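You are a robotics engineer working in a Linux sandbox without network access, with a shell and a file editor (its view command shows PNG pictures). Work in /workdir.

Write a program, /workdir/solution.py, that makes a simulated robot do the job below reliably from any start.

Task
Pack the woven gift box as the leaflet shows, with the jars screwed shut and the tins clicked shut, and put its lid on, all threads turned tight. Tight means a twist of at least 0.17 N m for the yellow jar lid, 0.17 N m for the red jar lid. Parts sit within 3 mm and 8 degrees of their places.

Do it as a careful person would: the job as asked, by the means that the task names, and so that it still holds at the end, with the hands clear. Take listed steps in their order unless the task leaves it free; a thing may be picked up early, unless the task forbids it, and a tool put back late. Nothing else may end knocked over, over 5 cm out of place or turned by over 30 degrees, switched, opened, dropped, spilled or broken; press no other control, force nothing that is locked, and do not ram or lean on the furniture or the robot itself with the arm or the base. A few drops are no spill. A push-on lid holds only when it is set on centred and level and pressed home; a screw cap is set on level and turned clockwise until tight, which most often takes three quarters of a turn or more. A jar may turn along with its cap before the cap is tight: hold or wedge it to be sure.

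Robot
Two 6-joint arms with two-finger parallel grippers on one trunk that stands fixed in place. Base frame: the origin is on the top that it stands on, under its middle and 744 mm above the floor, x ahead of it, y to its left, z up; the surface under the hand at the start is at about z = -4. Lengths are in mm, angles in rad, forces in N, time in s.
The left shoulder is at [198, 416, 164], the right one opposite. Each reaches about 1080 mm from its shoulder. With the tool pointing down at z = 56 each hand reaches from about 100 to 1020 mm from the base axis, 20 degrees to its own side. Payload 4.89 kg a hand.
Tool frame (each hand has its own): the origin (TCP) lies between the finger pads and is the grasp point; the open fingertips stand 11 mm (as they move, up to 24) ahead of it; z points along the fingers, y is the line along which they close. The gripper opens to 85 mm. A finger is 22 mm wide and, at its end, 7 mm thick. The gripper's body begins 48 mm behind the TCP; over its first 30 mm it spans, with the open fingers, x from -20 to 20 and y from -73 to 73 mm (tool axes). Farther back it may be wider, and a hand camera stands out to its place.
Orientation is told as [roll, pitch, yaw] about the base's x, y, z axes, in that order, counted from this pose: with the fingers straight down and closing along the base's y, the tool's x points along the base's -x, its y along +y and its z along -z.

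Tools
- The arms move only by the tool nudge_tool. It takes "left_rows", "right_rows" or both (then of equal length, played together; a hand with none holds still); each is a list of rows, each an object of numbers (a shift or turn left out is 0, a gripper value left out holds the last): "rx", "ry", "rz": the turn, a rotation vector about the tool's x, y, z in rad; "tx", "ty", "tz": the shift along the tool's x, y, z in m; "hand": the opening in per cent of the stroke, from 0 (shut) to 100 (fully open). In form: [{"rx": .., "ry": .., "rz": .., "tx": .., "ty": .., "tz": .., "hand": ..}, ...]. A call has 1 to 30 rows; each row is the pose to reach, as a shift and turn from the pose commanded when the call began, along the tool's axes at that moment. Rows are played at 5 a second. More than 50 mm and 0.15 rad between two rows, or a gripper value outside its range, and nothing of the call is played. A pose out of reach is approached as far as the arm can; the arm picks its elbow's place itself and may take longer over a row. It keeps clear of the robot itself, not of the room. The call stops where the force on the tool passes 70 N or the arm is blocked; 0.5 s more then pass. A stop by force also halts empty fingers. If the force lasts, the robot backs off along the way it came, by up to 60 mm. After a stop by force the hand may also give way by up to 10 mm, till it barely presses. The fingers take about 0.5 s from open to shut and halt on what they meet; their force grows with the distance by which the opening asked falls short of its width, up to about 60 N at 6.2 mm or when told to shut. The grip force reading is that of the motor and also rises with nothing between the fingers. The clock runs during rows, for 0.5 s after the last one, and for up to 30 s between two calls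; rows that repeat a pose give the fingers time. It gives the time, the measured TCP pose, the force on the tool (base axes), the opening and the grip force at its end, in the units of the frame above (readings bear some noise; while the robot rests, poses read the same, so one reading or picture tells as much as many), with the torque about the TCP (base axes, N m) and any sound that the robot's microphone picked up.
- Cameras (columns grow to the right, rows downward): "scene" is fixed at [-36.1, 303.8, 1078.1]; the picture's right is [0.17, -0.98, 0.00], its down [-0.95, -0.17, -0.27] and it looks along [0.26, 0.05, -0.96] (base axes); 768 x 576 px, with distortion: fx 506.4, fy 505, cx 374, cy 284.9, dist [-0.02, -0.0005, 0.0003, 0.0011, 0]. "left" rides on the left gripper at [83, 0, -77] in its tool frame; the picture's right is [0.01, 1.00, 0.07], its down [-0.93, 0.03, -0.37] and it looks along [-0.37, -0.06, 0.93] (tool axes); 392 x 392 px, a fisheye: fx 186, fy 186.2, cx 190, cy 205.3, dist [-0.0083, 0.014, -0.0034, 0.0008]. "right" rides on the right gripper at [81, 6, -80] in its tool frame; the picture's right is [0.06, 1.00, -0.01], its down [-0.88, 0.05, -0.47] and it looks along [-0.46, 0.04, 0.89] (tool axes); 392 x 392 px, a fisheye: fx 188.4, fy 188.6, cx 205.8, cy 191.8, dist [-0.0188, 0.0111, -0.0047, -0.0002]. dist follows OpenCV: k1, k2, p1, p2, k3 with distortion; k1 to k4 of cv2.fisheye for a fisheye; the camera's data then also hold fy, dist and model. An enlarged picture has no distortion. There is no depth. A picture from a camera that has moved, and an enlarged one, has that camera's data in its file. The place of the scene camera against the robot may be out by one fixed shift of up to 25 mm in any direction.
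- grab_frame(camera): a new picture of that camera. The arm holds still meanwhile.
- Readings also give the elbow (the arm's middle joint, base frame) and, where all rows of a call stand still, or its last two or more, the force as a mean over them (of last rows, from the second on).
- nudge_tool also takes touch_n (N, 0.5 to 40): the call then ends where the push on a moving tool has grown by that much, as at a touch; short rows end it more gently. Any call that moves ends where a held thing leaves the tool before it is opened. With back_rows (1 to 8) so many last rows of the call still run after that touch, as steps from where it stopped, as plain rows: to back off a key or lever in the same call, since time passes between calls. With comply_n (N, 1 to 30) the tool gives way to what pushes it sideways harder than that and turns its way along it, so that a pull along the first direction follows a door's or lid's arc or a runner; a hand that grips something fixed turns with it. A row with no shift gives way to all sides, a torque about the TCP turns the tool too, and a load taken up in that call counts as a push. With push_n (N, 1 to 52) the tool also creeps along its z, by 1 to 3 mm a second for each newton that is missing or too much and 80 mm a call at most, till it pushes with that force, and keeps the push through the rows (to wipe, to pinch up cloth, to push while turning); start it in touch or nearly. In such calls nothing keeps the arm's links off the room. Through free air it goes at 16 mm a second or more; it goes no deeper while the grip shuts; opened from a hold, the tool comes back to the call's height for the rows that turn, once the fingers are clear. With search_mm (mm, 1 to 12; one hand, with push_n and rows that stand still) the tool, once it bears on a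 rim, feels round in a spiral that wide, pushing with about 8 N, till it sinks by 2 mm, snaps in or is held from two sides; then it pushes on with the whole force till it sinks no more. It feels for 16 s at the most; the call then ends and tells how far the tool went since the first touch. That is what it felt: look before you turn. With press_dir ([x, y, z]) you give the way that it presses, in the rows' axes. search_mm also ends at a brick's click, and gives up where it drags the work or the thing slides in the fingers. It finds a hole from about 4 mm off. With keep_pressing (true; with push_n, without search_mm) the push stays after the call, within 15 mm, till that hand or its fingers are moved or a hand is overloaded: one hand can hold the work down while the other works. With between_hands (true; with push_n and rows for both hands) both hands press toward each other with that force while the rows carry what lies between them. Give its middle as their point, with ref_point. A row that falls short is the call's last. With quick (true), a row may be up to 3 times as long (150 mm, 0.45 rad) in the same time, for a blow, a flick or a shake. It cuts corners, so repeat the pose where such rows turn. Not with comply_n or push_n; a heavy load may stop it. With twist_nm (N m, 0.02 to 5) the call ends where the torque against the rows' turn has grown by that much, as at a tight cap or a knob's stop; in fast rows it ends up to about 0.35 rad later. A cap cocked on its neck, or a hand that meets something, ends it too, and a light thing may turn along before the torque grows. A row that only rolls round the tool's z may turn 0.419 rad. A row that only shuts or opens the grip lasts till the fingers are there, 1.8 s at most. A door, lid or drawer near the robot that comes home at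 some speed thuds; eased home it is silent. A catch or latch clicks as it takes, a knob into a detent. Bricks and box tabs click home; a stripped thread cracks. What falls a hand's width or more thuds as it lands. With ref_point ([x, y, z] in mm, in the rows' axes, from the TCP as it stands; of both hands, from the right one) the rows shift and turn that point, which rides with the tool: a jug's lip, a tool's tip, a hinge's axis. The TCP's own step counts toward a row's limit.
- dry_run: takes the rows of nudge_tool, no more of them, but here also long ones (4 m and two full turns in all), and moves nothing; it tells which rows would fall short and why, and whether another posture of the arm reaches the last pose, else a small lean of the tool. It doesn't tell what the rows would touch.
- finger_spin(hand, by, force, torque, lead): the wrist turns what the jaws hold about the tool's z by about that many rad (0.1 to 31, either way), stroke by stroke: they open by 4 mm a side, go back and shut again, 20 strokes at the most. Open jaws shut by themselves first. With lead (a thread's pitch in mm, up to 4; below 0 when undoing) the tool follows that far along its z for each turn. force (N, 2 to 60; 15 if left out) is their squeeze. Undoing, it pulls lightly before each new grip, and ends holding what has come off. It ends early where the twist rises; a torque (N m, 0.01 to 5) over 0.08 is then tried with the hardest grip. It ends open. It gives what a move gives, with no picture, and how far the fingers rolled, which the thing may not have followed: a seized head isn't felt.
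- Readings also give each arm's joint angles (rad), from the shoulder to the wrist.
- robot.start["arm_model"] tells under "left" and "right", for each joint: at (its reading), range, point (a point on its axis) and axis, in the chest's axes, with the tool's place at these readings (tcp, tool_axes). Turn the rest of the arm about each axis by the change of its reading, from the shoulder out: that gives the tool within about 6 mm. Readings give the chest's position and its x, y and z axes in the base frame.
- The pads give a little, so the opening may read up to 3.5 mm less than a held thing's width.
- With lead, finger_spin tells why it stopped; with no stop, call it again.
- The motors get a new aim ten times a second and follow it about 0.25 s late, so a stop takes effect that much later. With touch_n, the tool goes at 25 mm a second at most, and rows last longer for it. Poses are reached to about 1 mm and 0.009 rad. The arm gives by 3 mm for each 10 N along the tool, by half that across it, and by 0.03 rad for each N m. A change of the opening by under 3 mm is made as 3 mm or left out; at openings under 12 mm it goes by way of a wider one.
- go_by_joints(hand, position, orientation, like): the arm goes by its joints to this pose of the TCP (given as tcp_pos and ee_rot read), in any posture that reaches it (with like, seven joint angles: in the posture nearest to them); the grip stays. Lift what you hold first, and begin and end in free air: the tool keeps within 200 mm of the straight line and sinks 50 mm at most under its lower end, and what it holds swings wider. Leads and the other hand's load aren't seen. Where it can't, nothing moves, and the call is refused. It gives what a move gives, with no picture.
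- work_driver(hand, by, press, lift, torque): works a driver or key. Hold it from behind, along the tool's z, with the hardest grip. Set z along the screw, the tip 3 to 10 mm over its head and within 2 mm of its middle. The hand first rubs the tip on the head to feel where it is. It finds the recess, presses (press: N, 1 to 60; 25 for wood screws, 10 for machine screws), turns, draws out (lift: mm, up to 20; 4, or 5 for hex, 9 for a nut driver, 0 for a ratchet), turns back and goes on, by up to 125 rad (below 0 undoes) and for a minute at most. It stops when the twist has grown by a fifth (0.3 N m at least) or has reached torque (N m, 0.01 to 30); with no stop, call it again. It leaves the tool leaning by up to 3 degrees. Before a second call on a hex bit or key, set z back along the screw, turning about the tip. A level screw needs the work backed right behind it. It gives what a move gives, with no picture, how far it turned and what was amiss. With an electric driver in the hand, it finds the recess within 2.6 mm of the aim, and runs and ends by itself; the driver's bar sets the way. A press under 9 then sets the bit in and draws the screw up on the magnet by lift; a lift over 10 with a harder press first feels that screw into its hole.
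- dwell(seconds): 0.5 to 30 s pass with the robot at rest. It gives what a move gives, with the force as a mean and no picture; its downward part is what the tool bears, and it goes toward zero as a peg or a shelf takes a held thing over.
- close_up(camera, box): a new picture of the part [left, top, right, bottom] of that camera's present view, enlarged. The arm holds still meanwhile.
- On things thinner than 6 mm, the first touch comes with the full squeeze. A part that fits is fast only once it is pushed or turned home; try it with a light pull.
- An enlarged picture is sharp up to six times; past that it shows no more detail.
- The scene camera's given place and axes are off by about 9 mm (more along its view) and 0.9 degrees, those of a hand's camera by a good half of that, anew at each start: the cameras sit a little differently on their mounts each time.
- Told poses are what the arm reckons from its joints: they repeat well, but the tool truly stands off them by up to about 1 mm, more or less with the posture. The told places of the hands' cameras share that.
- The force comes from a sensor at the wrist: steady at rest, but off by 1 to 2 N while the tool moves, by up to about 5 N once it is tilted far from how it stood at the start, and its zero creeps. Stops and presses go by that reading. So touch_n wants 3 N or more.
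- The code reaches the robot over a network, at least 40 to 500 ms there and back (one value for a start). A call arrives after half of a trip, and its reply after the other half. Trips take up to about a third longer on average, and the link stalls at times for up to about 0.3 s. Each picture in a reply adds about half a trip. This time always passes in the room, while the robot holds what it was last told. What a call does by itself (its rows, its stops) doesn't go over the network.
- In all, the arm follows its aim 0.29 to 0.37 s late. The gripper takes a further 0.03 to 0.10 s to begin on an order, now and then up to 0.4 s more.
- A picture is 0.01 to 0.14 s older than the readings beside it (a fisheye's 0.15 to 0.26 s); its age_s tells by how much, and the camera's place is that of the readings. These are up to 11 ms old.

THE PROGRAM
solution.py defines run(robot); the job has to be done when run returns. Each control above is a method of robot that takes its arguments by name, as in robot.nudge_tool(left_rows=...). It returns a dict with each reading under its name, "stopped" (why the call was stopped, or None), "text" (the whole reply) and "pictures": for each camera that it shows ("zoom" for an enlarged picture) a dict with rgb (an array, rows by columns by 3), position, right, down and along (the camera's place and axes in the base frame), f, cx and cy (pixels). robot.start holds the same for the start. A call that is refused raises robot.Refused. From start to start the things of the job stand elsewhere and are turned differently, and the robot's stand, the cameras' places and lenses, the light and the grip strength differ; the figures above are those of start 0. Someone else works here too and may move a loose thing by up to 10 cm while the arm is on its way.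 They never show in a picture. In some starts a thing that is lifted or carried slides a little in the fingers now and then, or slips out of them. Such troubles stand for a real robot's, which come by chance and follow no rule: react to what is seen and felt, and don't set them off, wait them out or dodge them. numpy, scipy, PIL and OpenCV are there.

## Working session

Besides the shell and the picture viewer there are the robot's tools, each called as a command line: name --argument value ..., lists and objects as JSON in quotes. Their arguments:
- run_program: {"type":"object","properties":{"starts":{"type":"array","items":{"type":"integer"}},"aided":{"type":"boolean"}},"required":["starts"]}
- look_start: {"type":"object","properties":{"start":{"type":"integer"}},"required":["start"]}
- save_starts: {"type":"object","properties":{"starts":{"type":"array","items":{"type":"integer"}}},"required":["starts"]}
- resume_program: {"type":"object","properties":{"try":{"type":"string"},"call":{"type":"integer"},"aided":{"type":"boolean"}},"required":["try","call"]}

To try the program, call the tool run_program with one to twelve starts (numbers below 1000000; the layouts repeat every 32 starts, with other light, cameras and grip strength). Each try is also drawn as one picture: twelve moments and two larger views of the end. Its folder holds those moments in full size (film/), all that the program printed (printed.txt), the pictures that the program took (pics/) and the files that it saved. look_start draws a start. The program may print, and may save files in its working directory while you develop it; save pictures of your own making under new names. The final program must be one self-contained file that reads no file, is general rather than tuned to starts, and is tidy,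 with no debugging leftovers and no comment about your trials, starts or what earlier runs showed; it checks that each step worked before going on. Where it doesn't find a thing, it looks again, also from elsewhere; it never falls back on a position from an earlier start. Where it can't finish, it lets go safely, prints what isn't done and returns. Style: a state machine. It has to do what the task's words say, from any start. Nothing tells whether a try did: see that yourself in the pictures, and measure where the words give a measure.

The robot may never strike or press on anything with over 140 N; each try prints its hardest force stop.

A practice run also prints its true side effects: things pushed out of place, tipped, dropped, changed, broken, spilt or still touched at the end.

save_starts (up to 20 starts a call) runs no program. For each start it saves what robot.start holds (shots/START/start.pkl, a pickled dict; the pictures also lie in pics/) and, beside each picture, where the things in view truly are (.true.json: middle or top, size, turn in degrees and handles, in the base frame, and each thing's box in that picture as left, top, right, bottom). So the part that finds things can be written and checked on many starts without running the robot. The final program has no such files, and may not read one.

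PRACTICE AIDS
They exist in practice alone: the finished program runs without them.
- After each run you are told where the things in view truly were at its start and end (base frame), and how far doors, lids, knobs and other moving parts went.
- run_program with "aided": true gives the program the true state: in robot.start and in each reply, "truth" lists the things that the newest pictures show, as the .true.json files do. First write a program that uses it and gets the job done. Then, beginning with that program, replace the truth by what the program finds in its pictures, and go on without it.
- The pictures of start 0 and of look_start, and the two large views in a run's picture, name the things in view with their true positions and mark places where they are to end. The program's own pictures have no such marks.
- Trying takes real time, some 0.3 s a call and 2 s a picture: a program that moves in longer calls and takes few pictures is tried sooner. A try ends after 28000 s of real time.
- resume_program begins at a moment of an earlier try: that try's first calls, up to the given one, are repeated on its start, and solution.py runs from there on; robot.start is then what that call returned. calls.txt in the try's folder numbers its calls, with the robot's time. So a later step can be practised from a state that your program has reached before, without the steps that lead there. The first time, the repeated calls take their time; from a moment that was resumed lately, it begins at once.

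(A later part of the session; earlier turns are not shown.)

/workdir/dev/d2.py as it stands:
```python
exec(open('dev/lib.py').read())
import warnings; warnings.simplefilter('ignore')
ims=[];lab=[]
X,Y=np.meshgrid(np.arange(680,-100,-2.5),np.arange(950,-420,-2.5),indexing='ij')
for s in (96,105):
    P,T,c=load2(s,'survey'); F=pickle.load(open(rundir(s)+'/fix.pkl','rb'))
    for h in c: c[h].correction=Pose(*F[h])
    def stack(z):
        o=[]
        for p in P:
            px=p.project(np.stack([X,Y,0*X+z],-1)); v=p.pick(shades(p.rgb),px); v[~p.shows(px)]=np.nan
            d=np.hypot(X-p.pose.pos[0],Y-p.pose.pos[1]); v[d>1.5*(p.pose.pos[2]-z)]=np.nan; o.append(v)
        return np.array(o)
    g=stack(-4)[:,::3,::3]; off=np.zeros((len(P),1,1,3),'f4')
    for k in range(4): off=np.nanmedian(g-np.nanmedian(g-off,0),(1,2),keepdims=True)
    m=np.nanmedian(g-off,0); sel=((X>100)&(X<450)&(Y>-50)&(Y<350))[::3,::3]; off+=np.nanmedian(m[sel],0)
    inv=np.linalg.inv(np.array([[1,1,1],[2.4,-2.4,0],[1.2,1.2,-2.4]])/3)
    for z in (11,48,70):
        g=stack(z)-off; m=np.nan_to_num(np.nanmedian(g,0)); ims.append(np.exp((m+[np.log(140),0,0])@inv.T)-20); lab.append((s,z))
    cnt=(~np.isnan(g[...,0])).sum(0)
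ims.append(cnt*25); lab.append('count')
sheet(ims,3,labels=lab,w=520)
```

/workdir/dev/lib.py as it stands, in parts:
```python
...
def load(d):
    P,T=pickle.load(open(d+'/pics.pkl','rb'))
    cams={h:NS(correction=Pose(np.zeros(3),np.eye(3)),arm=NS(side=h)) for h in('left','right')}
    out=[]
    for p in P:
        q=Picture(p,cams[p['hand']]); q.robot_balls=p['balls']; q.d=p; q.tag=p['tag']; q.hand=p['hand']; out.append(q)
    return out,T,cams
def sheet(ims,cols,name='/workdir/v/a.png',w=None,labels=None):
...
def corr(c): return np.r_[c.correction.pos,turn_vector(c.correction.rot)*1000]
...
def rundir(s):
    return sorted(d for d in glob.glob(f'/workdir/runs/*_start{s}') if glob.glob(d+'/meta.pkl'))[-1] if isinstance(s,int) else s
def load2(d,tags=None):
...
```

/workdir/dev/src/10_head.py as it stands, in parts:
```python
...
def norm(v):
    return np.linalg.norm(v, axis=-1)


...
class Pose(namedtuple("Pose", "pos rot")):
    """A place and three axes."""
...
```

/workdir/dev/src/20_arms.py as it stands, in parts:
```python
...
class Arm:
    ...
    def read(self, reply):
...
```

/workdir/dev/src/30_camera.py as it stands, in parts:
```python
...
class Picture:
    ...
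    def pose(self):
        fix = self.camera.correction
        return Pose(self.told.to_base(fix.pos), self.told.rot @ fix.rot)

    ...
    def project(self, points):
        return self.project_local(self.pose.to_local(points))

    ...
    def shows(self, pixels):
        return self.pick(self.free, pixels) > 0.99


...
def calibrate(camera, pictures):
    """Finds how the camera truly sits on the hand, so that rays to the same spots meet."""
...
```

```bash
cd /workdir; cat dev/src/30_camera.py dev/src/40_edges.py; cat dev/exp/h.py dev/exp/e6.py
```

```text
# ---------------------------------------------------------------- cameras

class Picture:
    """A picture of a hand's camera, with its lens and its place."""

    def __init__(self, data, camera):
        self.rgb = np.asarray(data["rgb"])
        self.camera = camera
        self.focal = np.array([data["f"], data.get("fy", data["f"])])
        self.centre = np.array([data["cx"], data["cy"]]) - 0.4
        self.fisheye = np.asarray(data["dist"]) if data.get("model") == "fisheye" else None
        axes = np.array([data["right"], data["down"], data["along"]]).T
        self.told = Pose(np.array(data["position"], float), Rotation.from_matrix(axes).as_matrix())
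        self.robot_balls = np.zeros((0, 4))

    @property
    def pose(self):
        fix = self.camera.correction
        return Pose(self.told.to_base(fix.pos), self.told.rot @ fix.rot)

    def bent(self, angle):
        return angle * np.polyval(np.r_[self.fisheye[::-1], 1], angle ** 2)

    def project_local(self, local):
        if self.fisheye is None:
            flat = local[..., :2] / np.maximum(local[..., 2:], 1e-3)
        else:
            angle = np.minimum(np.arctan2(norm(local[..., :2]), local[..., 2]), 1.5)
            flat = unit(local[..., :2]) * self.bent(angle)[..., None]
        return flat * self.focal + self.centre

    def project(self, points):
        return self.project_local(self.pose.to_local(points))

    def directions(self, pixels):
        """The rays through pixels, in the camera's axes."""
        flat = (pixels - self.centre) / self.focal
        if self.fisheye is None:
            return unit(np.concatenate([flat, np.ones_like(flat[..., :1])], -1))
        angles = np.linspace(0, 1.5, 300)
        angle = np.interp(norm(flat), self.bent(angles), angles)[..., None]
        return np.concatenate([unit(flat) * np.sin(angle), np.cos(angle)], -1)

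    @cached_property
    def free(self):
        """The pixels that show the room, not the robot, what it holds or the lens's rim."""
        height, width = self.rgb.shape[:2]
        rays = self.directions(np.stack(np.meshgrid(np.arange(1.5, width, 4),
                                                    np.arange(1.5, height, 4)), -1))
        centres = self.pose.to_local(self.robot_balls[:, :3])
        sines = (self.robot_balls[:, 3] + 2) / norm(centres)
        outside = sines < 0.75
        hidden = (rays @ unit(centres[outside]).T > np.sqrt(1 - sines[outside] ** 2)).any(-1)
        if self.fisheye is not None:
            hidden |= rays[..., 2] < np.cos(1.02)
        return cv2.resize((~hidden).astype(np.float32), (width, height))

    @staticmethod
    def pick(image, pixels):
        """The image's values at these pixels; zero outside it."""
        flat = np.clip(pixels, -9, 9000).reshape(-1, pixels.shape[-2], 2).astype(np.float32)
        values = cv2.remap(image, flat, None, cv2.INTER_LINEAR)
        return values.reshape(pixels.shape[:-1] + image.shape[2:])

    def shows(self, pixels):
        return self.pick(self.free, pixels) > 0.99


class Camera:
    """The camera on one hand, and the error of its told place."""

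    def __init__(self, rig, arm):
        self.rig, self.arm = rig, arm
        self.correction = Pose(np.zeros(3), np.eye(3))
        self.lens = self.frame()
        self.mount = Pose(arm.pose.to_local(self.lens.told.pos), arm.pose.rot.T @ self.lens.told.rot)

    def picture(self, data):
        picture, other = Picture(data, self), self.rig.other(self.arm)
        picture.robot_balls = np.vstack(
            [placed_balls(np.vstack([hand_balls(arm.opening), arm.load]), *arm.pose)
             for arm in (self.arm, other)]
            + [self.arm.link_balls(self.arm.joints)[:sum(LINK_BALLS[:3])], other.link_balls(other.joints)])
        return picture

    def frame(self):
        return self.picture(self.rig.call("grab_frame", camera=self.arm.side)["pictures"][self.arm.side])

    def zoom(self, points):
        """An enlarged picture that holds these points."""
        told = self.mount.to_local(self.arm.pose.to_local(points))
        local = self.correction.to_local(told)
        flat = local[:, :2] / np.maximum(local[:, 2:], 1.0)
        middle, half = (flat.max(0) + flat.min(0)) / 2, np.ptp(flat, axis=0).max() / 2
        corners = np.clip(middle + half * np.array([[-1, -1], [-1, 1], [1, -1], [1, 1]]), -1.6, 1.6)
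        pixels = np.sort(self.lens.project_local(np.c_[corners, np.ones(4)]), axis=0)
        box = np.clip(np.r_[np.floor(pixels[1]), np.ceil(pixels[2])], 0, self.lens.rgb.shape[0])
        reply = self.rig.call("close_up", camera=self.arm.side, box=box.astype(int).tolist())
        return self.picture(reply["pictures"]["zoom"])

    def above(self, place, yaw, lean=0.0):
        """The tool's pose that brings the camera to this place."""
        pose = Pose.down(place, yaw, lean)
        return pose.shifted(-pose.rot @ self.mount.to_base(self.correction.pos))


def feature_tracks(pictures):
    """Spots seen in several pictures: for each sighting its spot, its picture and its ray."""
    sift = cv2.SIFT_create(contrastThreshold=0.015, enable_precise_upscale=True)
    rays, looks = [], []
    for picture in pictures:
        mask = cv2.erode((picture.free > 0.99).astype(np.uint8), np.ones((9, 9), np.uint8))
        spots, look = sift.detectAndCompute(cv2.cvtColor(picture.rgb, cv2.COLOR_RGB2GRAY), mask)
        rays.append(picture.directions(np.array([s.pt for s in spots]).reshape(-1, 2)))
        looks.append(look)
    first = np.cumsum([0] + [len(r) for r in rays])
    pairs = [np.zeros((0, 2), int)]
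    for i, j in itertools.combinations(range(len(pictures)), 2):
        baseline = pictures[j].told.pos - pictures[i].told.pos
        if min(len(rays[i]), len(rays[j])) < 3 or norm(baseline) < 20:
            continue
        matches = np.array([(a.queryIdx, a.trainIdx)
                            for a, b in cv2.BFMatcher().knnMatch(looks[i], looks[j], k=2)
                            if a.distance < 0.75 * b.distance], int).reshape(-1, 2)
        a = rays[i][matches[:, 0]] @ pictures[i].told.rot.T
        b = rays[j][matches[:, 1]] @ pictures[j].told.rot.T
        across = np.cross(a, b)
        depth = (np.cross(baseline, b) * across).sum(-1) / (norm(across) ** 2 + 1e-12)
        height = pictures[i].told.pos[2] + depth * a[:, 2]
        meet = (np.abs(unit(across) @ baseline) < 30) & (depth > 140) & (depth < 900) & (height > -90)
        pairs.append(matches[meet] + [first[i], first[j]])
    pairs = np.vstack(pairs)
    graph = coo_matrix((np.ones(len(pairs)), pairs.T), shape=(first[-1], first[-1]))
    return (connected_components(graph, directed=False)[1],
            np.repeat(np.arange(len(pictures)), np.diff(first)), np.vstack(rays))


def calibrate(camera, pictures):
    """Finds how the camera truly sits on the hand, so that rays to the same spots meet."""
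    spots, views, rays = feature_tracks(pictures)
    places, axes = stacked([p.told for p in pictures])
    kept, error = np.ones(len(spots), bool), np.zeros(6)

    def misses(guess):
        origins = (places + axes @ guess[:3])[views[kept]]
        lines = np.einsum("nij,nj->ni", (axes @ turn(guess[3:] / 1000))[views[kept]], rays[kept])
        across = np.eye(3) - lines[:, :, None] * lines[:, None, :]
        sums, pulls = np.zeros((index.max() + 1, 3, 3)), np.zeros((index.max() + 1, 3, 1))
        np.add.at(sums, index, across)
        np.add.at(pulls, index, across @ origins[..., None])
        points = np.linalg.solve(sums + 1e-9 * np.eye(3), pulls)[..., 0]
        return np.r_[(unit(points[index] - origins) - lines).ravel(), guess * 5e-5]

    for limit in (0.02, 0.006, 0.004, 0.003, 0.003):
        kept &= np.bincount(spots, kept)[spots] >= 2
        if kept.sum() < 120:
            raise Setback(f"the {camera.arm.side} camera saw too little to be calibrated")
        index = np.unique(spots[kept], return_inverse=True)[1]
        fit = least_squares(misses, error, loss="cauchy", f_scale=limit / 3, max_nfev=15)
        error = fit.x
        kept[np.flatnonzero(kept)[norm(fit.fun[:-6].reshape(-1, 3)) > limit]] = False
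    camera.correction = Pose(error[:3], turn(error[3:] / 1000))
    return kept.sum()


# ---------------------------------------------------------------- fitting edge models

class Edges(namedtuple("Edges", "points along outward facing sign")):
    """Points on a thing's edges, each seen only from the side that it faces.

    sign: 1 brighter inside, -1 darker inside, 0 any change.
    """

    def __add__(self, other):
        return Edges(*(np.concatenate(pair) for pair in zip(self, other)))

    def placed(self, pose, scale):
        return Edges(pose.to_base(self.points * scale), self.along @ pose.rot.T,
                     self.outward @ pose.rot.T, self.facing @ pose.rot.T, self.sign)

    def only(self, chosen):
        return Edges(*(field[chosen] for field in self))


def level_edges(points, outward, sign, slope):
    """Level edges that face up, or outward by slope."""
    return Edges(points, np.cross(UP, outward), outward,
                 np.cos(slope) * UP + np.sin(slope) * outward, np.full(len(points), sign))


def ring(radius, z, sign=0, slope=0.0, count=48):
    outward = heading(np.arange(count) * 2 * np.pi / count)
    return level_edges(radius * outward + z * UP, outward, sign, slope)


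def sides(axis, offset, span, z, sign=0, slope=0.0, count=14):
    """Two facing straight edges at plus and minus offset on a level axis."""
    outward = np.repeat([np.eye(3)[axis], -np.eye(3)[axis]], count, axis=0)
    spread = np.tile(np.linspace(-span, span, count), 2)[:, None]
    return level_edges(offset * outward + spread * np.cross(UP, outward) + z * UP, outward, sign, slope)


def rectangle(half_x, half_y, z, sign=0, slope=0.0, count=14):
    return (sides(0, half_x, 0.88 * half_y, z, sign, slope, count)
            + sides(1, half_y, 0.88 * half_x, z, sign, slope, round(count * half_x / half_y)))


def shades(rgb):
    """Brightness and two colour axes, as logarithms, so that steps don't depend on the light."""
    axes = np.array([[1, 1, 1], [2.4, -2.4, 0], [1.2, 1.2, -2.4]], np.float32) / 3
    return np.log(rgb.astype(np.float32) + 20) @ axes.T


def edge_strength(steps, sign):
    """How well changes of shade, taken outward across an edge, suit its sign."""
    return np.where(sign == 0, norm(steps), np.maximum(-sign * steps[..., 0], 0))


def faces(picture, edges):
    return ((picture.pose.pos - edges.points) * edges.facing).sum(-1) > 0


def in_picture(picture, edges):
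    """The edges' pixels, their outward normals there, and the pixels to a millimetre."""
    pixels = picture.project(edges.points)
    along = unit(picture.project(edges.points + 0.1 * edges.along) - pixels)
    normals = along[:, ::-1] * [1, -1]
    outward = picture.project(edges.points + 0.1 * edges.outward) - pixels
    normals *= np.sign((normals * outward).sum(-1, keepdims=True))
    local = picture.pose.to_local(edges.points.mean(0))
    return pixels, normals, picture.focal[0] / (local[2] if picture.fisheye is None else norm(local))


def search_edges(pictures, edges, pose, scale, shifts, spins, blur=0.6):
    """Of all these shifts and turns of a pose, the one at which the edges show best."""
    scores = np.zeros((len(spins), len(shifts)))
    for picture in pictures:
        width = max(1.0, blur * in_picture(picture, edges.placed(pose, scale))[2])
        image = cv2.GaussianBlur(shades(picture.rgb), (0, 0), width)
        for i, spin in enumerate(spins):
            placed = edges.placed(Pose(pose.pos, turn(spin) @ pose.rot), scale)
            across = width * in_picture(picture, placed)[1]
            pixels = picture.project(placed.points + shifts[:, None])
            strength = edge_strength(picture.pick(image, pixels + across)
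                                     - picture.pick(image, pixels - across), edges.sign)
            shown = (picture.shows(pixels + across) & picture.shows(pixels - across)
                     & faces(picture, placed))
            scores[i] += np.where(shown, strength / (strength + 0.15), 0.15).mean(1)
    spin, shift = np.unravel_index(scores.argmax(), scores.shape)
    return Pose(pose.pos + shifts[shift], turn(spins[spin]) @ pose.rot)


def lattice(first, second, step):
    """Shifts that span plus and minus two vectors."""
    a, b = (np.linspace(-1, 1, 2 * int(np.ceil(norm(v) / step)) + 1)[:, None] * v for v in (first, second))
    return (a[:, None] + b).reshape(-1, 3)


def nearest_edges(picture, placed, reach):
    """Looks across each model edge for the picture's: its pixel, normal, and whether shown and found."""
    pixels, normals, density = in_picture(picture, placed)
    image = cv2.GaussianBlur(shades(picture.rgb), (0, 0), 0.8)
    span = max(reach * density, 2.0)
    offsets = np.arange(-np.ceil(span) - 1.5, np.ceil(span) + 1.75, 0.5)
    line = pixels[:, None] + offsets[:, None] * normals[:, None]
    sideways = (normals[:, ::-1] * [1, -1])[:, None]
    profile = np.mean([picture.pick(image, line + k * sideways) for k in (-1.5, 0, 1.5)], 0)
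    strength = edge_strength(profile[:, 4:] - profile[:, :-4], placed.sign[:, None])
    before, middle, after = strength[:, :-2], strength[:, 1:-1], strength[:, 2:]
    offsets = offsets[3:-3]
    rating = middle * (middle >= before) * (middle >= after) * np.exp(-(offsets / span) ** 2)
    best = np.arange(len(pixels)), rating.argmax(1)
    bow = np.minimum(before[best] - 2 * middle[best] + after[best], -1e-6)
    offset = offsets[best[1]] + np.clip(0.25 * (before[best] - after[best]) / bow, -0.5, 0.5)
    shown = picture.shows(line).all(1) & faces(picture, placed)
    return pixels + offset[:, None] * normals, normals / density, shown, shown & (rating[best] > 0.025)


Fit = namedtuple("Fit", "pose scale support shown")


def fit_edges(pictures, edges, pose, scale, freedoms, reaches=(1.5, 0.8, 0.6), slack=0.3):
    """Settles a model onto the pictures' edges.

    Each row of freedoms is a likely change: a shift, a turn and a change of scale.
    """
    freedoms = np.asarray(freedoms, float)
    amounts = np.zeros(len(freedoms))

    def changed(amounts):
        change = amounts @ freedoms
        return Pose(pose.pos + change[:3], turn(change[3:6]) @ pose.rot), scale + change[6]

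    def misses(amounts):
        points = edges.placed(*changed(amounts)).points
        parts = [((picture.project(points) - pixels) * normals).sum(-1)[found]
                 for picture, (pixels, normals, _, found) in zip(pictures, matches)]
        return np.concatenate(parts + [0.5 * slack * amounts])

    for reach in reaches:
        matches = [nearest_edges(picture, edges.placed(*changed(amounts)), reach) for picture in pictures]
        result = least_squares(misses, amounts, loss="cauchy", f_scale=slack * reach / reaches[-1],
                               max_nfev=12)
        amounts = result.x
    shown = sum(match[2].sum() for match in matches)
    close = (np.abs(result.fun[:-len(amounts)]) < 1.5 * slack).sum()
    return Fit(*changed(amounts), close / max(shown, 1), shown / (len(pictures) * len(edges.sign)))


def freedoms(shift=(0, 0, 0), spin=(0, 0, 0), scale=0.0, axes=np.eye(3)):
    """Rows for fit_edges: likely shifts along and turns about the given axes."""
    rows = np.zeros((7, 7))
    rows[:3, :3], rows[3:6, 3:6], rows[6, 6] = (axes * shift).T, (axes * spin).T, scale
    return rows[rows.any(1)]




import sys,pickle,time,os,traceback
np.set_printoptions(linewidth=200,suppress=True,precision=2)
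META=[]; LAST={'tag':''}; TRUTH={}; NC=[0]
def note_truth(T):
    LAST['truth']=T; shorts=[t for t in T if t['name']=='short divider']
    for t in T:
        if t['name']!='short divider': TRUTH[t['name']]=t
    if len(shorts)==2: TRUTH['short divider 1'],TRUTH['short divider 2']=shorts
_call=Rig.call
def call(self,control,**a):
    r=_call(self,control,**a); NC[0]+=1
    if 'truth' in r and r.get('pictures'): note_truth(r['truth'])
    LAST['r']=r; LAST['clock']=r.get('clock',LAST.get('clock'))
    if r.get('stopped') or 'push_n' in a or 'heard' in r:
        arm=self.arms['right_rows' in a]
        print('  #',NC[0],{k:v for k,v in a.items() if 'rows' not in k},(r.get('stopped') or '').split(';')[0].replace('the force on the tool changed by as much as was asked','touch').replace('stopped in ',''),r.get('heard',''),arm.pose.pos,arm.force.round(0),arm.torque[2])
    return r
Rig.call=call
_picture=Camera.picture
def picture(self,data):
    p=_picture(self,data); arm=self.arm; p.index=len(META)
    META.append(dict({k:v for k,v in data.items() if k!='rgb'},balls=p.robot_balls.astype('f4'),tag=LAST['tag'],hand=arm.side,tcp=tuple(arm.pose),opening=arm.opening,truth=LAST.get('truth'),fix=tuple(self.correction),call=NC[0])); return p
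Camera.picture=picture
_run=globals().get('run')
def run(robot):
    sys.stdout=open('log.txt','w',buffering=1); t0=time.time(); note_truth(robot.start.get('truth',[]))
    try: globals().get('main',_run)(robot)
    finally: pickle.dump((META,TRUTH),open('meta.pkl','wb')); print('real',round(time.time()-t0),'cpu',round(time.process_time()))
SURVEY={'left':[(430,520,300,0.3,0),(400,760,280,1.5,0),(180,800,280,3.0,0.2),(410,560,260,3.0,0.2),(400,330,260,2.0,0),(440,300,260,0.2,-.1),(420,60,260,-1.2,0.2),(200,130,260,-2.8,0),(330,60,260,0,0.2)],
 'right':[(450,-250,280,0.0,0),(370,-300,280,-1.6,0.2),(230,-130,260,3.1,0),(420,-80,260,1.6,0.2),(380,260,260,1.5,0),(170,190,260,2.4,0.15),(330,40,260,3.1,-0.25)]}
sq=np.array([[-1,-1,0],[-1,1,0],[1,-1,0],[1,1,0]])
def main(robot):
    rig=Rig(robot)
    rig.obstacles={'table':[Block.standing([0,0,0],0,3000,3000,100)],'wall':[Block.standing([1600,0,0],0,1000,3000,900)]}
    cams={a.side:Camera(rig,a) for a in rig.arms}
    for arm in rig.arms: rig.unfold(arm)
    LAST['tag']='survey'
    for arm in rig.arms[::-1]:
        cam=cams[arm.side]
        for x,y,z,yaw,lean in SURVEY[arm.side]:
            try: rig.travel(arm,Pose.down([x,y,z],yaw,lean),260,rest=3)
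            except Setback as e: print(e); continue
            cam.frame()
    b=TRUTH['woven gift box']; bp=Pose.upright(at_height(b['centre'],25),np.radians(b['yaw']))
    LAST['tag']='sweep'
    def sweep(spot):
        y0=arm.mirror*arm.polar(Pose.down(spot,0))[0]
        return [Pose.down(spot+UP*dz,y0+dy,lean) for dy,lean,dz in ((-2.5,0,0),(-1.7,.3,20),(-.8,-.3,30),(0,0,0),(.8,.3,0),(1.7,-.3,30),(2.5,0,0))]
    spots=sorted([at_height(bp.pos,150)+d for d in lattice(np.array([100,0,0]),np.array([0,100,0]),50)],key=lambda s:norm(s-bp.pos))
    spot=max(spots,key=lambda s:(rig.own_gaps(arm,sweep(s))>20).sum()); print('spot',spot,bp.pos,rig.own_gaps(arm,sweep(spot)))
    for g in sweep(spot):
        if rig.own_gaps(arm,[g])[0]<20: continue
        try: rig.travel(arm,g,150,rest=3)
        except Setback as e: print(e); continue
        cam.frame(); cam.zoom(bp.to_base(sq*[125,95,0]))
    l=TRUTH['leaflet']; yaw=np.radians(l['yaw']); W=l['size'][0]
    lp=Pose(np.array(l['centre']),turn(UP*yaw)@turn([np.radians(55),0,0]))
    C=[cam.above(lp.to_base([30,110,280]),yaw+k) for k in (0,np.pi)]
    g=C[rig.strain(arm,C).argmin()]; print('leaflet pose',g.pos,rig.own_gaps(arm,C))
    LAST['tag']='leaflet'; rig.travel(arm,g,200,rest=3); cam.frame()
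    cam.zoom(lp.to_base(sq*[.53*W,.42*W,0])); cam.zoom(lp.to_base(sq*[.27*W,.15*W,0]+[-.25*W,-.03*W,0])); cam.zoom(lp.to_base(sq*[.27*W,.27*W,0]+[.25*W,.08*W,0]))
```

```bash
cd /workdir; for s in 96 100 101 104 105 106 108 109 110 115 123 127; do echo "== $s"; cat runs/017_start$s/log.txt | cut -c1-200; tail -3 runs/017_start$s/printed.txt | cut -c1-200; done; cat dev/exp/e5.py dev/exp/e5h.py
```

```text
== 96
spot [352. 468. 150.] [352. 468.  25.] [14. 14. 14. 14. 14. 14. 14.]
leaflet pose [ 437.54 -228.33  309.21] [-inf  14.]
real 73 cpu 1
== 100
spot [280.  16. 150.] [280.  16.  25.] [14. 14. 14. 14. 14. 14. 14.]
real 70 cpu 2
    l=TRUTH['leaflet']; yaw=np.radians(l['yaw']); W=l['size'][0]
      ~~~~~^^^^^^^^^^^
KeyError: 'leaflet'
== 101
spot [322. 206. 150.] [322. 206.  25.] [14. 14. 14. 14. 14. 14. 14.]
leaflet pose [459.93 142.04 305.71] [14. 14.]
real 81 cpu 2
== 104
spot [254.  81. 150.] [254.  81.  25.] [14. 14. 14. 14. 14. 14. 14.]
leaflet pose [400.14 167.28 303.81] [14. 14.]
real 75 cpu 2
== 105
spot [290.  68. 150.] [290.  68.  25.] [14. 14. 14. 14. 14. 14. 14.]
leaflet pose [440.93 156.81 306.01] [14. 14.]
real 80 cpu 2
== 106
spot [290.  59. 150.] [290.  59.  25.] [14. 14. 14. 14. 14. 14. 14.]
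leaflet pose [472.11 148.08 299.31] [14. 14.]
real 84 cpu 1
== 108
spot [310. 225. 150.] [310. 225.  25.] [14. 14. 14. 14. 14. 14. 14.]
leaflet pose [441.02 279.21 287.71] [14. 14.]
real 72 cpu 1
== 109
spot [219. 133. 150.] [219. 133.  25.] [14. 14. 14. 14. 14. 14. 14.]
real 80 cpu 2
    l=TRUTH['leaflet']; yaw=np.radians(l['yaw']); W=l['size'][0]
      ~~~~~^^^^^^^^^^^
KeyError: 'leaflet'
== 110
spot [355. 309. 150.] [355. 309.  25.] [14. 14. 14. 14. 14. 14. 14.]
leaflet pose [ 421.16 -518.94  300.21] [-inf -inf]
real 68 cpu 1
  File "solution.py", line 418, in plan
    raise Setback(f"the {arm.side} arm does not reach {np.round(goal.pos)}")
<run_path>.Setback: the left arm does not reach [ 421. -519.  300.]
== 115
spot [212. -38. 150.] [212. -38.  25.] [14. 14. 14. 14. 14. 14. 14.]
leaflet pose [471.96 -63.12 293.06] [14. 14.]
real 77 cpu 2
== 123
spot [176.  92. 150.] [176.  92.  25.] [14. 14. 14. 14. 14. 14. 14.]
leaflet pose [446.19 168.77 291.75] [14. 14.]
real 78 cpu 1
== 127
spot [261.  28. 150.] [261.  28.  25.] [14. 14. 14. 14. 14. 14. 14.]
leaflet pose [397.96 115.81 303.61] [14. 14.]
real 78 cpu 2
import sys,pickle,time,os
np.set_printoptions(linewidth=200,suppress=True,precision=2)
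P=[]
def rec(p,tag,arm,**k):
    P.append(dict(rgb=p.rgb,f=p.focal[0],fy=p.focal[1],cx=p.centre[0]+.4,cy=p.centre[1]+.4,model='fisheye' if p.fisheye is not None else None,dist=p.fisheye,position=p.told.pos,right=p.told.rot[:,0],down=p.told.rot[:,1],along=p.told.rot[:,2],balls=p.robot_balls,tag=tag,hand=arm.side,tcp=tuple(arm.pose),q=arm.joints,opening=arm.opening,truth=LAST.get('truth'),**k)); return p
LAST={}
_call=Rig.call
NC=[0]
def call(self,control,**a):
    r=_call(self,control,**a); NC[0]+=1
    if 'truth' in r: LAST['truth']=r['truth']
    LAST['r']=r
    if r.get('stopped') or any(k in a for k in('push_n','twist_nm')) or any('sound' in k for k in r):
        print('  #',NC[0],control,{k:v for k,v in a.items() if 'rows' not in k},'|',r.get('stopped'),{k:v for k,v in r.items() if not k.startswith(('left_','right_','chest')) and k not in('text','pictures','truth','stopped')})
    return r
Rig.call=call
sq=np.array([[-1,-1,0],[-1,1,0],[1,-1,0],[1,1,0]])
def divider(h): return sides(1,1.5,h-4,42,1,count=24)+sides(0,h,1,41,0,count=5)
SH={'box':((94,65.5),50,rectangle(83.7,55.2,50,-1),0,0,0),
 'woven lid':((94.6,66),84,rectangle(92.4,64.2,62)+ring(12.5,82),25,15,25),
 'long':((83,1.5),42,divider(83),3,16,3),'short':((54.5,1.5),42,divider(54.5),3,16,3),
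 'jar lid':((20.5,20.5),15,ring(20.5,14),41,9,8),'tin lid':((21,21),15,ring(21,14),42,9,8),
 'jar':((22,22),72,ring(21.6,52),34.6,12,4),'tin':((21,21),72,ring(17.9,72,1)+ring(21,58),38,12,4),
 'carton':((20,20),75,rectangle(20,20,75),40,12,1.2)}
def shape(t):
    for k in ('box','woven lid','long','short','jar lid','tin lid','jar','tin','carton'):
        if k in t['name']: return SH[k]
class X:
    def __init__(s,robot,side='left'):
        s.rig=Rig(robot); s.arm=s.rig.arms[side=='right']; s.cam=Camera(s.rig,s.arm)
    def st(s,tag=''):
        a=s.arm; print(tag,'#',NC[0],'pos',a.pose.pos,'yaw %.3f'%a.pose.yaw,'lean',a.pose.split()[1][:2]*1000,'F',a.force,'T',np.round(a.torque,3),'open',a.opening,a.squeeze)
    def tr(s,name):
        for t in LAST['truth']:
            if name in t['name'] and 'centre' in t: print('    truth',t['name'],t['centre'],t.get('yaw'),t.get('tilt'),t.get('foot_top_z'),{k:v for k,v in t.items() if k not in('name','centre','yaw','tilt','foot_top_z','size','box')})
    def zoom(s,t,pose,tag,m=10):
        h,H=shape(t)[:2]; c=sq*[h[0]*s.s+m,h[1]*s.s+m,0]
        return rec(s.cam.zoom(pose.to_base(np.vstack([c,c+UP*H*s.s]))),tag,s.arm,name=t['name'],guess=tuple(pose))
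    def look(s,t,yaw,tag='above',z=None):
        h,H,E=shape(t)[:3]
        s.rig.travel(s.arm,s.cam.above(at_height(t['pose'].pos,z or (250 if h[0]>50 else 215)),yaw),130,rest=3)
        p=s.zoom(t,t['pose'],tag)
        g=search_edges([p],E,t['pose'],s.s,lattice(np.array([3,0,0]),np.array([0,3,0]),.5),[UP*a for a in ((-.02,-.01,0,.01,.02) if h[0]>50 else (0,))])
        f=fit_edges([p],E,g,s.s,freedoms((2,2,0),(0,0,.02*('jar' not in t['name'] and 'tin' not in t['name']))))
        print('look',t['name'],f.pose.pos,'d',f.pose.pos-t['pose'].pos,'yaw %.2f'%np.degrees(f.pose.bearing),'sup %.2f %.2f'%(f.support,f.shown)); t['pose']=f.pose
    def pick(s,t,yaw,off=0):
        h,H,E,w,d,sqz=shape(t); w*=s.s; rel=None
        if 'jar' not in t['name'] and 'tin' not in t['name']:
            per=np.pi/2 if 'carton' in t['name'] or 'woven' in t['name'] else np.pi
            rel=np.round((yaw-t['pose'].bearing)/per)*per; yaw=t['pose'].bearing+rel
        s.look(t,yaw)
        if rel is not None: yaw=t['pose'].bearing+rel
        g=Pose.down(t['pose'].pos+UP*(H*s.s-d+tip_ahead(w))+off*heading(np.array(yaw)),yaw)
        s.rig.move(s.arm,g.at_height(s.arm.aim.pos[2]),opening=w+18)
        s.rig.move(s.arm,g.ahead(-d-25),rest=3); s.zoom(t,t['pose'],'pre')
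        print('touched',s.rig.feel(s.arm,g,8,5)); s.st('at grasp')
        s.rig.grip(s.arm,max(w-sqz,0)); s.st('gripped (w %.1f)'%w)
        s.grip=s.arm.pose.inverse()@t['pose']; print('grip',s.grip.pos); s.grip=Pose(s.grip.pos*[1,0,1],g.rot.T@t['pose'].rot)
        s.zoom(t,s.arm.pose@s.grip,'grip')
        s.rig.move(s.arm,g.at_height(125+s.grip.pos[2]),rest=3); s.st('lifted'); s.zoom(t,s.arm.pose@s.grip,'lifted')
    def over(s,t,target,yaw,per,hover):
        g=target@s.grip.inverse(); dy=yaw-g.yaw
        if per: dy=np.round(dy/per)*per
        g=target.turned(dy)@s.grip.inverse()
        s.rig.travel(s.arm,g.at_height(s.arm.aim.pos[2]),s.arm.aim.pos[2])
        s.rig.move(s.arm,g.ahead(-hover),rest=3); s.zoom(t,s.arm.pose@s.grip,'hover',25); s.st('hover, goal %s'%g.pos)
        return g
    def leave(s,t,target,more=8):
        s.rig.grip(s.arm,shape(t)[3]*s.s+more); s.rig.move(s.arm,s.arm.aim.ahead(-45),15,rest=3); s.zoom(t,target,'after',25); s.tr(t['name']); s.tr('box'); t['pose']=target; print('    want',target.pos)
    def cell(s,i,j,z=4,yaw=0): return s.box['pose']@Pose.upright(np.array([57*i,28.4*j,z])*s.s,yaw)
    def save(s):
        pickle.dump((tuple(s.cam.correction),s.s,[dict(t,pose=tuple(t['pose'])) for t in s.T]),open('state_%d.pkl'%NC[0],'wb')); print('STATE',NC[0],LAST['r'].get('clock'))
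    def get(s,n): return [t for t in s.T if t['name'].startswith(n)]
def run(robot):
    sys.stdout=open('log.txt','w',buffering=1); t0=time.time()
    print(os.getcwd(),os.path.exists('/workdir/runs'))
    try: main(robot)
    finally: pickle.dump((P,robot.start['truth']),open('pics.pkl','wb')); print(time.time()-t0)
def main(robot):
    x=X(robot); rig,arm,cam=x.rig,x.arm,x.cam
    x.T=T=[t for t in robot.start['truth'] if 'size' in t and shape(t)]
    for t in T: t['pose']=Pose.upright(at_height(t['centre'],t['foot_top_z'][0]),np.radians(t['yaw']))
    x.box=box=x.get('woven gift')[0]; x.s=box['size'][0]/188.2
    for a in rig.arms: rig.unfold(a)
    spot=at_height(box['pose'].pos,150); y0=arm.mirror*arm.polar(Pose.down(spot,0))[0]; pics=[]
    for dy,lean,dz in ((-2.5,0,0),(-1.9,.3,20),(-1.25,0,40),(-.6,-.3,30),(0,0,0),(.6,.3,0),(1.25,0,40),(1.9,-.3,30),(2.5,0,0)):
        g=Pose.down(spot+UP*dz,y0+dy,lean)
        if rig.own_gaps(arm,[g])[0]<15: continue
        rig.travel(arm,g,150,rest=3)
        pics+=[rec(cam.frame(),'sweep',arm),x.zoom(box,box['pose'],'sweepz',25)]
    print('cal',calibrate(cam,pics),cam.correction.pos,turn_vector(cam.correction.rot)*1000)
    f=fit_edges(pics[1::2],SH['box'][2],box['pose'],x.s,freedoms((2,2,2),(0,0,.02),.01),reaches=(2.5,1.5,.8,.6))
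    print('box',f.pose.pos,box['pose'].pos,f.scale,x.s,f.support); dz=f.pose.pos[2]-box['pose'].pos[2]
    for t in T: t['pose']=t['pose'].shifted(UP*dz)
    box['pose']=f.pose; x.s=f.scale; x.save()
    by=box['pose'].bearing
    # long divider
    t=x.get('long')[0]; x.pick(t,-1.5); x.look(box,by,'target',280)
    tg=x.cell(0,0); g=x.over(t,tg,by,np.pi,62)
    def tilted(along,up,a):
        return Pose(tg.pos+along*g.rot[:,0]+UP*(up+46*x.s),turn(-a*g.rot[:,1])@(g@x.grip).rot)@x.grip.inverse()
    rig.move(arm,tilted(-2,10,.05)); print(rig.feel(arm,tilted(-2,0,.05),4)); x.st('low corner in'); x.zoom(t,arm.pose@x.grip,'tilt')
    rig.follow(arm,[tilted(-.5,0,.05),tilted(1.2,0,.05)]); x.st('pushed'); x.zoom(t,arm.pose@x.grip,'tilt')
    print(rig.follow(arm,[tilted(1.2-.8*k,-6*k,.05*(1-k)) for k in np.linspace(.2,1,5)],touch_n=4)); x.st('level'); x.zoom(t,arm.pose@x.grip,'tilt')
    print(rig.feel(arm,tilted(.4,-46*x.s-3,0),6,3)); x.st('down')
    x.leave(t,tg,12); x.save()
    for t,i in zip(x.get('short'),(-.5,.5)):
        x.pick(t,-1.5,18); x.look(box,by+np.pi/2,'target',280)
        tg=x.cell(i,0,4,np.pi/2); g=x.over(t,tg,by+np.pi/2,np.pi,58)
        print(rig.feel(arm,g.ahead(3),6,3)); x.st('down'); x.leave(t,tg,12); x.save()
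    for n,i,j in (('yellow turm',-1,-1),('red gin',1,-1),('green fing',-1,1),('blue gal',1,1)):
        t=x.get(n)[0]
        C=[Pose.down(t['pose'].pos+UP*90,y) for y in np.arange(-3,3.2,.2)]
        y=C[(rig.strain(arm,C)+rig.strain(arm,[cam.above(at_height(c.pos,215),c.yaw) for c in C])).argmin()].yaw
        x.pick(t,y); x.look(box,by,'target',300)
        tg=x.cell(i,j); g=x.over(t,tg,by,0,58)
        print(rig.feel(arm,g.ahead(3),5,3)); x.st('down'); x.leave(t,tg); x.save()
import sys,pickle,time,os
np.set_printoptions(linewidth=200,suppress=True,precision=2)
P=[]
def rec(p,tag,arm,**k):
    P.append(dict(rgb=p.rgb,f=p.focal[0],fy=p.focal[1],cx=p.centre[0]+.4,cy=p.centre[1]+.4,model='fisheye' if p.fisheye is not None else None,dist=p.fisheye,position=p.told.pos,right=p.told.rot[:,0],down=p.told.rot[:,1],along=p.told.rot[:,2],balls=p.robot_balls,tag=tag,hand=arm.side,tcp=tuple(arm.pose),q=arm.joints,opening=arm.opening,truth=LAST.get('truth'),**k)); return p
LAST={}
_call=Rig.call
NC=[0]
def call(self,control,**a):
    r=_call(self,control,**a); NC[0]+=1
    if 'truth' in r: LAST['truth']=r['truth']
    LAST['r']=r
    if r.get('stopped') or any(k in a for k in('push_n','twist_nm')) or any('sound' in k for k in r):
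        print('  #',NC[0],control,{k:v for k,v in a.items() if 'rows' not in k},'|',(r.get('stopped') or '').split(';')[0],{k:v for k,v in r.items() if not k.startswith(('left','right','chest','stopped')) and k not in('text','pictures','truth','stopped')})
    return r
Rig.call=call
sq=np.array([[-1,-1,0],[-1,1,0],[1,-1,0],[1,1,0]])
def divider(h): return sides(1,1.5,h-4,42,1,count=24)+sides(0,h,1,41,0,count=5)
SH={'box':((94,65.5),50,rectangle(83.7,55.2,50,-1),0,0,0),
 'woven lid':((94.6,66),84,rectangle(92.4,64.2,62)+ring(12.5,82),25,15,25),
 'long':((83,1.5),42,divider(83),3,16,3),'short':((54.5,1.5),42,divider(54.5),3,16,3),
 'jar lid':((20.5,20.5),15,ring(20.5,14),41,9,8),'tin lid':((21,21),15,ring(21,14),42,9,8),
 'jar':((22,22),72,ring(21.6,52),34.6,12,4),'tin':((21,21),72,ring(17.9,72,1)+ring(21,58),38,12,4),
 'carton':((20,20),75,rectangle(20,20,75),40,12,1.2)}
def shape(t):
    for k in ('box','woven lid','long','short','jar lid','tin lid','jar','tin','carton'):
        if k in t['name']: return SH[k]
class X:
    def __init__(s,robot,side='left'):
        s.rig=Rig(robot); s.arm=s.rig.arms[side=='right']; s.cam=Camera(s.rig,s.arm)
    def st(s,tag=''):
        a=s.arm; print(tag,'#',NC[0],'pos',a.pose.pos,'yaw %.3f'%a.pose.yaw,'lean',a.pose.split()[1][:2]*1000,'F',a.force,'T',np.round(a.torque,3),'open',a.opening,a.squeeze)
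    def tr(s,name):
        for t in LAST['truth']:
            if name in t['name'] and 'centre' in t: print('    truth',t['name'],t['centre'],t.get('yaw'),t.get('tilt'),t.get('foot_top_z'),{k:v for k,v in t.items() if k not in('name','centre','yaw','tilt','foot_top_z','size','box')})
    def zoom(s,t,pose,tag,m=10):
        h,H=shape(t)[:2]; c=sq*[h[0]*s.s+m,h[1]*s.s+m,0]
        return rec(s.cam.zoom(pose.to_base(np.vstack([c,c+UP*H*s.s]))),tag,s.arm,name=t['name'],guess=tuple(pose))
    def look(s,t,yaw,tag='above',z=None):
        h,H,E=shape(t)[:3]
        s.rig.travel(s.arm,s.cam.above(at_height(t['pose'].pos,z or (250 if h[0]>50 else 215)),yaw),130,rest=3)
        p=s.zoom(t,t['pose'],tag)
        g=search_edges([p],E,t['pose'],s.s,lattice(np.array([3,0,0]),np.array([0,3,0]),.5),[UP*a for a in ((-.02,-.01,0,.01,.02) if h[0]>50 else (0,))])
        f=fit_edges([p],E,g,s.s,freedoms((2,2,0),(0,0,.02*('jar' not in t['name'] and 'tin' not in t['name']))))
        print('look',t['name'],f.pose.pos,'d',f.pose.pos-t['pose'].pos,'yaw %.2f'%np.degrees(f.pose.bearing),'sup %.2f %.2f'%(f.support,f.shown)); t['pose']=f.pose
    def pick(s,*a):
        for k in range(3):
            try: return s.pick1(*a)
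            except Setback as e: print('SETBACK',e); s.st('after slip'); s.rig.grip(s.arm,70)
    def load(s,f):
        c,s.s,T=pickle.load(open('/workdir/runs/'+f,'rb')); s.cam.correction=Pose(*c); s.T=[dict(t,pose=Pose(*t['pose'])) for t in T]; s.box=s.get('woven gift')[0]
    def easy(s,t):
        C=[Pose.down(t['pose'].pos+UP*90,y) for y in np.arange(-3,3.2,.2)]
        s.rig.obstacles={str(i):[Block.standing(u['pose'].pos,u['pose'].bearing,*np.array(shape(u)[0])*s.s,u['pose'].pos[2]+shape(u)[1]*s.s)] for i,u in enumerate(s.T) if u is not t}
        G=[c.at_height(t['pose'].pos[2]+shape(t)[1]*s.s+12) for c in C]
        y=C[(s.rig.strain(s.arm,G,opening=58)+s.rig.strain(s.arm,[s.cam.above(at_height(c.pos,215),c.yaw) for c in C])).argmin()].yaw; s.rig.obstacles={}; return y
    def pick1(s,t,yaw,off=0):
        h,H,E,w,d,sqz=shape(t); w*=s.s; rel=None
        if 'jar' not in t['name'] and 'tin' not in t['name']:
            per=np.pi/2 if 'carton' in t['name'] or 'woven' in t['name'] else np.pi
            rel=np.round((yaw-t['pose'].bearing)/per)*per; yaw=t['pose'].bearing+rel
        s.look(t,yaw)
        if rel is not None: yaw=t['pose'].bearing+rel
        g=Pose.down(t['pose'].pos+UP*(H*s.s-d+tip_ahead(w))+off*heading(np.array(yaw)),yaw)
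        s.rig.move(s.arm,g.at_height(s.arm.aim.pos[2]),opening=w+18)
        s.rig.move(s.arm,g.ahead(-d-25),rest=3); s.zoom(t,t['pose'],'pre')
        print('touched',s.rig.feel(s.arm,g,8,5)); s.st('at grasp')
        s.rig.grip(s.arm,max(w-sqz,0)); s.st('gripped (w %.1f)'%w)
        s.grip=s.arm.pose.inverse()@t['pose']; print('grip',s.grip.pos); s.grip=Pose(s.grip.pos*[1,0,1],g.rot.T@t['pose'].rot)
        s.zoom(t,s.arm.pose@s.grip,'grip')
        s.rig.move(s.arm,g.at_height(125+s.grip.pos[2]),rest=3); s.st('lifted'); s.zoom(t,s.arm.pose@s.grip,'lifted')
    def over(s,t,target,yaw,per,hover):
        g=target@s.grip.inverse(); dy=yaw-g.yaw
        if per: dy=np.round(dy/per)*per
        g=target.turned(dy)@s.grip.inverse()
        s.rig.travel(s.arm,g.at_height(s.arm.aim.pos[2]),s.arm.aim.pos[2])
        s.rig.move(s.arm,g.ahead(-hover),rest=3); s.zoom(t,s.arm.pose@s.grip,'hover',25); s.st('hover, goal %s'%g.pos)
        return g
    def leave(s,t,target,more=8):
        s.rig.grip(s.arm,shape(t)[3]*s.s+more); s.rig.move(s.arm,s.arm.aim.ahead(-45),15,rest=3); s.zoom(t,target,'after',25); s.tr(t['name']); s.tr('box'); t['pose']=target; print('    want',target.pos)
    def cell(s,i,j,z=4,yaw=0): return s.box['pose']@Pose.upright(np.array([57*i,28.4*j,z])*s.s,yaw)
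    def save(s):
        pickle.dump((tuple(s.cam.correction),s.s,[dict(t,pose=tuple(t['pose'])) for t in s.T]),open('state_%d.pkl'%NC[0],'wb')); print('STATE',NC[0],LAST['r'].get('clock'))
    def get(s,n): return [t for t in s.T if t['name'].startswith(n)]
def run(robot):
    sys.stdout=open('log.txt','w',buffering=1); t0=time.time()
    print(os.getcwd(),os.path.exists('/workdir/runs'))
    try: main(robot)
    finally: pickle.dump((P,robot.start['truth']),open('pics.pkl','wb')); print(time.time()-t0)
```

```bash
cd /workdir
cat > dev/d1.py <<'E'
exec(open('dev/lib.py').read())
S=(96,100,101,104,105,106,108,109,110,115,123,127)
for s in S:
    P,T,c=load2(s,('survey',)); out={}
    for h in ('left','right'):
        t0=time.time()
        try: n=calibrate(c[h],[p for p in P if p.hand==h])
        except Setback as e: n=0
        out[h]=tuple(c[h].correction)
        print(s,h,len([p for p in P if p.hand==h]),n,corr(c[h]).round(1),round(time.time()-t0,1),end=' | ')
    print()
    pickle.dump(out,open(rundir(s)+'/fix.pkl','wb'))
E
python3 dev/d1.py && python3 dev/d2.py
```

```text
96 left 9 1165 [ 2.8 -1.8  2.6  2.8 -0.1  5.8] 0.4 | 96 right 7 458 [-0.7 -0.2  5.8 -6.1 -2.3  8.6] 0.3 | 
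100 left 9 506 [-1.9 -0.2 -6.2  0.8 10.2 10. ] 0.3 | 100 right 7 575 [ 4.1  5.3 10.3  2.8  6.3  1.2] 0.3 | 
101 left 9 623 [  2.9  -0.5   5.4   0.5 -13.3  -3. ] 0.3 | 101 right 7 589 [-0.4  2.1 -2.9  3.7 -3.1  8.9] 0.3 | 
104 left 9 557 [ 2.2  2.9 12.5 -3.5 -1.9 -3.2] 0.4 | 104 right 7 730 [ 1.3  1.   5.6  3.5 -1.5  3.8] 0.3 | 
105 left 9 626 [-0.5 -1.4 -9.4 -9.2 -2.2  3.5] 0.4 | 105 right 7 450 [-1.4 -0.   5.6  5.8 11.2 -9. ] 0.3 | 
106 left 9 633 [-4.6 -0.1  3.  -2.3  4.4  9.3] 0.4 | 106 right 7 670 [ 1.6  2.9 -5.1 -5.4  7.4  0.6] 0.3 | 
108 left 9 810 [-2.3 -6.3  1.  -0.9  0.7  2.1] 0.4 | 108 right 7 661 [ -3.9   2.3  13.7  -3.   -2.8 -14.7] 0.3 | 
109 left 9 723 [  6.9  -0.4   1.5   3.6 -10.4   6.6] 0.3 | 109 right 7 952 [  0.9   1.1 -10.7   2.4  -1.3  -4.5] 0.3 | 
110 left 9 856 [-1.4 -4.2 -1.6  6.8 -3.8 -1.2] 0.4 | 110 right 7 798 [ -1.9  -1.4   3.7 -10.9  -4.4  -4.2] 0.3 | 
115 left 9 492 [-1.6 -0.1 -7.1 -4.6  6.4 -3.7] 0.3 | 115 right 7 578 [ 2.6 -0.9  1.8 -4.1  2.8  0.5] 0.3 | 
123 left 9 563 [-1.1 -0.1 -3.   2.  -5.3 -2.8] 0.3 | 123 right 7 561 [-2.3  1.8  4.5 -0.5 -7.8 -1.9] 0.3 | 
127 left 9 587 [ 1.4 -1.8 -8.2 -0.8  1.8  2. ] 0.4 | 127 right 7 714 [ 3.9  1.6  4.7 -2.5 -8.9  1.5] 0.3 | 
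```

View /workdir/v/a.png

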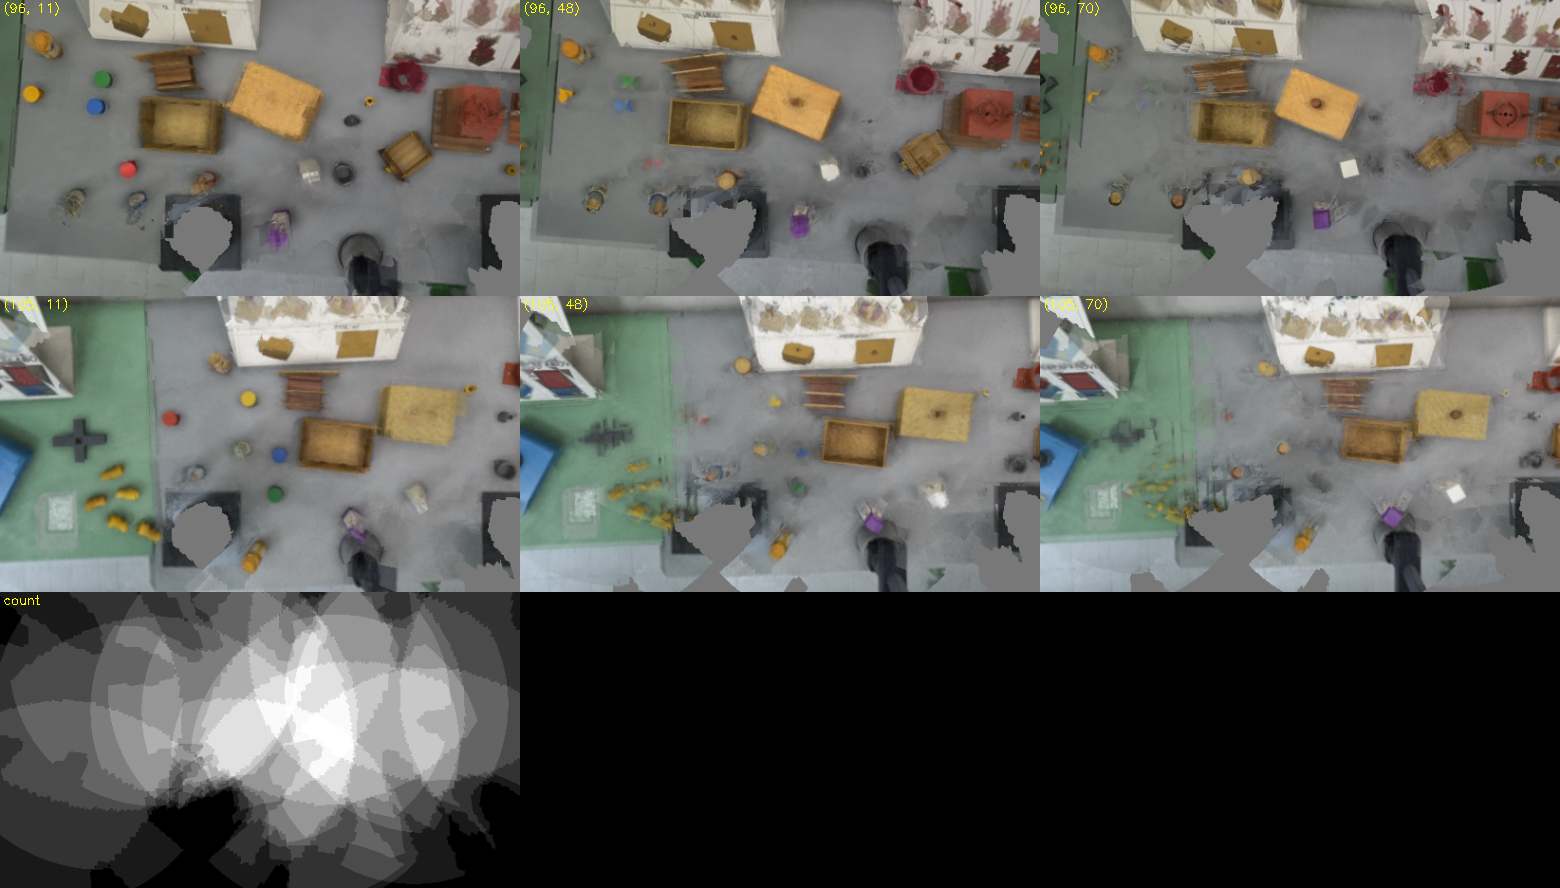

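```bash
cd /workdir; cat > dev/d3.py <<'E'
exec(open('dev/lib.py').read())
ims=[];lab=[]
for s in (96,100,101,104,105,106,108,109,110,115,123,127):
    P,T,c=load2(s,'survey'); F=pickle.load(open(rundir(s)+'/fix.pkl','rb'))
    for h in c: c[h].correction=Pose(*F[h])
    if s==96: print(list(T))
    for n in ('yellow turm','red gin','green fing','blue gal'):
        t=[t for k,t in T.items() if k.startswith(n)][0]; ctr=np.array(t['centre'])
        V=sorted([p for p in P if p.shows(p.project(ctr[None]))[0]],key=lambda p:norm(p.pose.pos-ctr))
        for k in range(4):
            if k>=len(V): ims.append(np.zeros((80,80,3))); lab.append(''); continue
            p=V[k]; u=p.project(ctr); r=int(60*186/norm(p.pose.pos-ctr))
            ims.append(cv2.getRectSubPix(p.rgb,(2*r,2*r),tuple(u))); lab.append(int(norm(p.pose.pos-ctr)))
sheet(ims,16,labels=lab,w=96)
E
python3 dev/d3.py
```

```text
['woven gift box', 'woven lid', 'long divider', 'yellow turmeric jar', 'red ginger jar', 'green fingerroot tin', 'blue galangal tin', 'purple tea carton', 'white tea carton', 'yellow jar lid', 'red jar lid', 'green tin lid', 'blue tin lid', 'pan carrier', 'short divider 1', 'short divider 2', 'leaflet', 'powder box', 'hopper', 'cone burr', 'ring burr', 'brass collar']
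```

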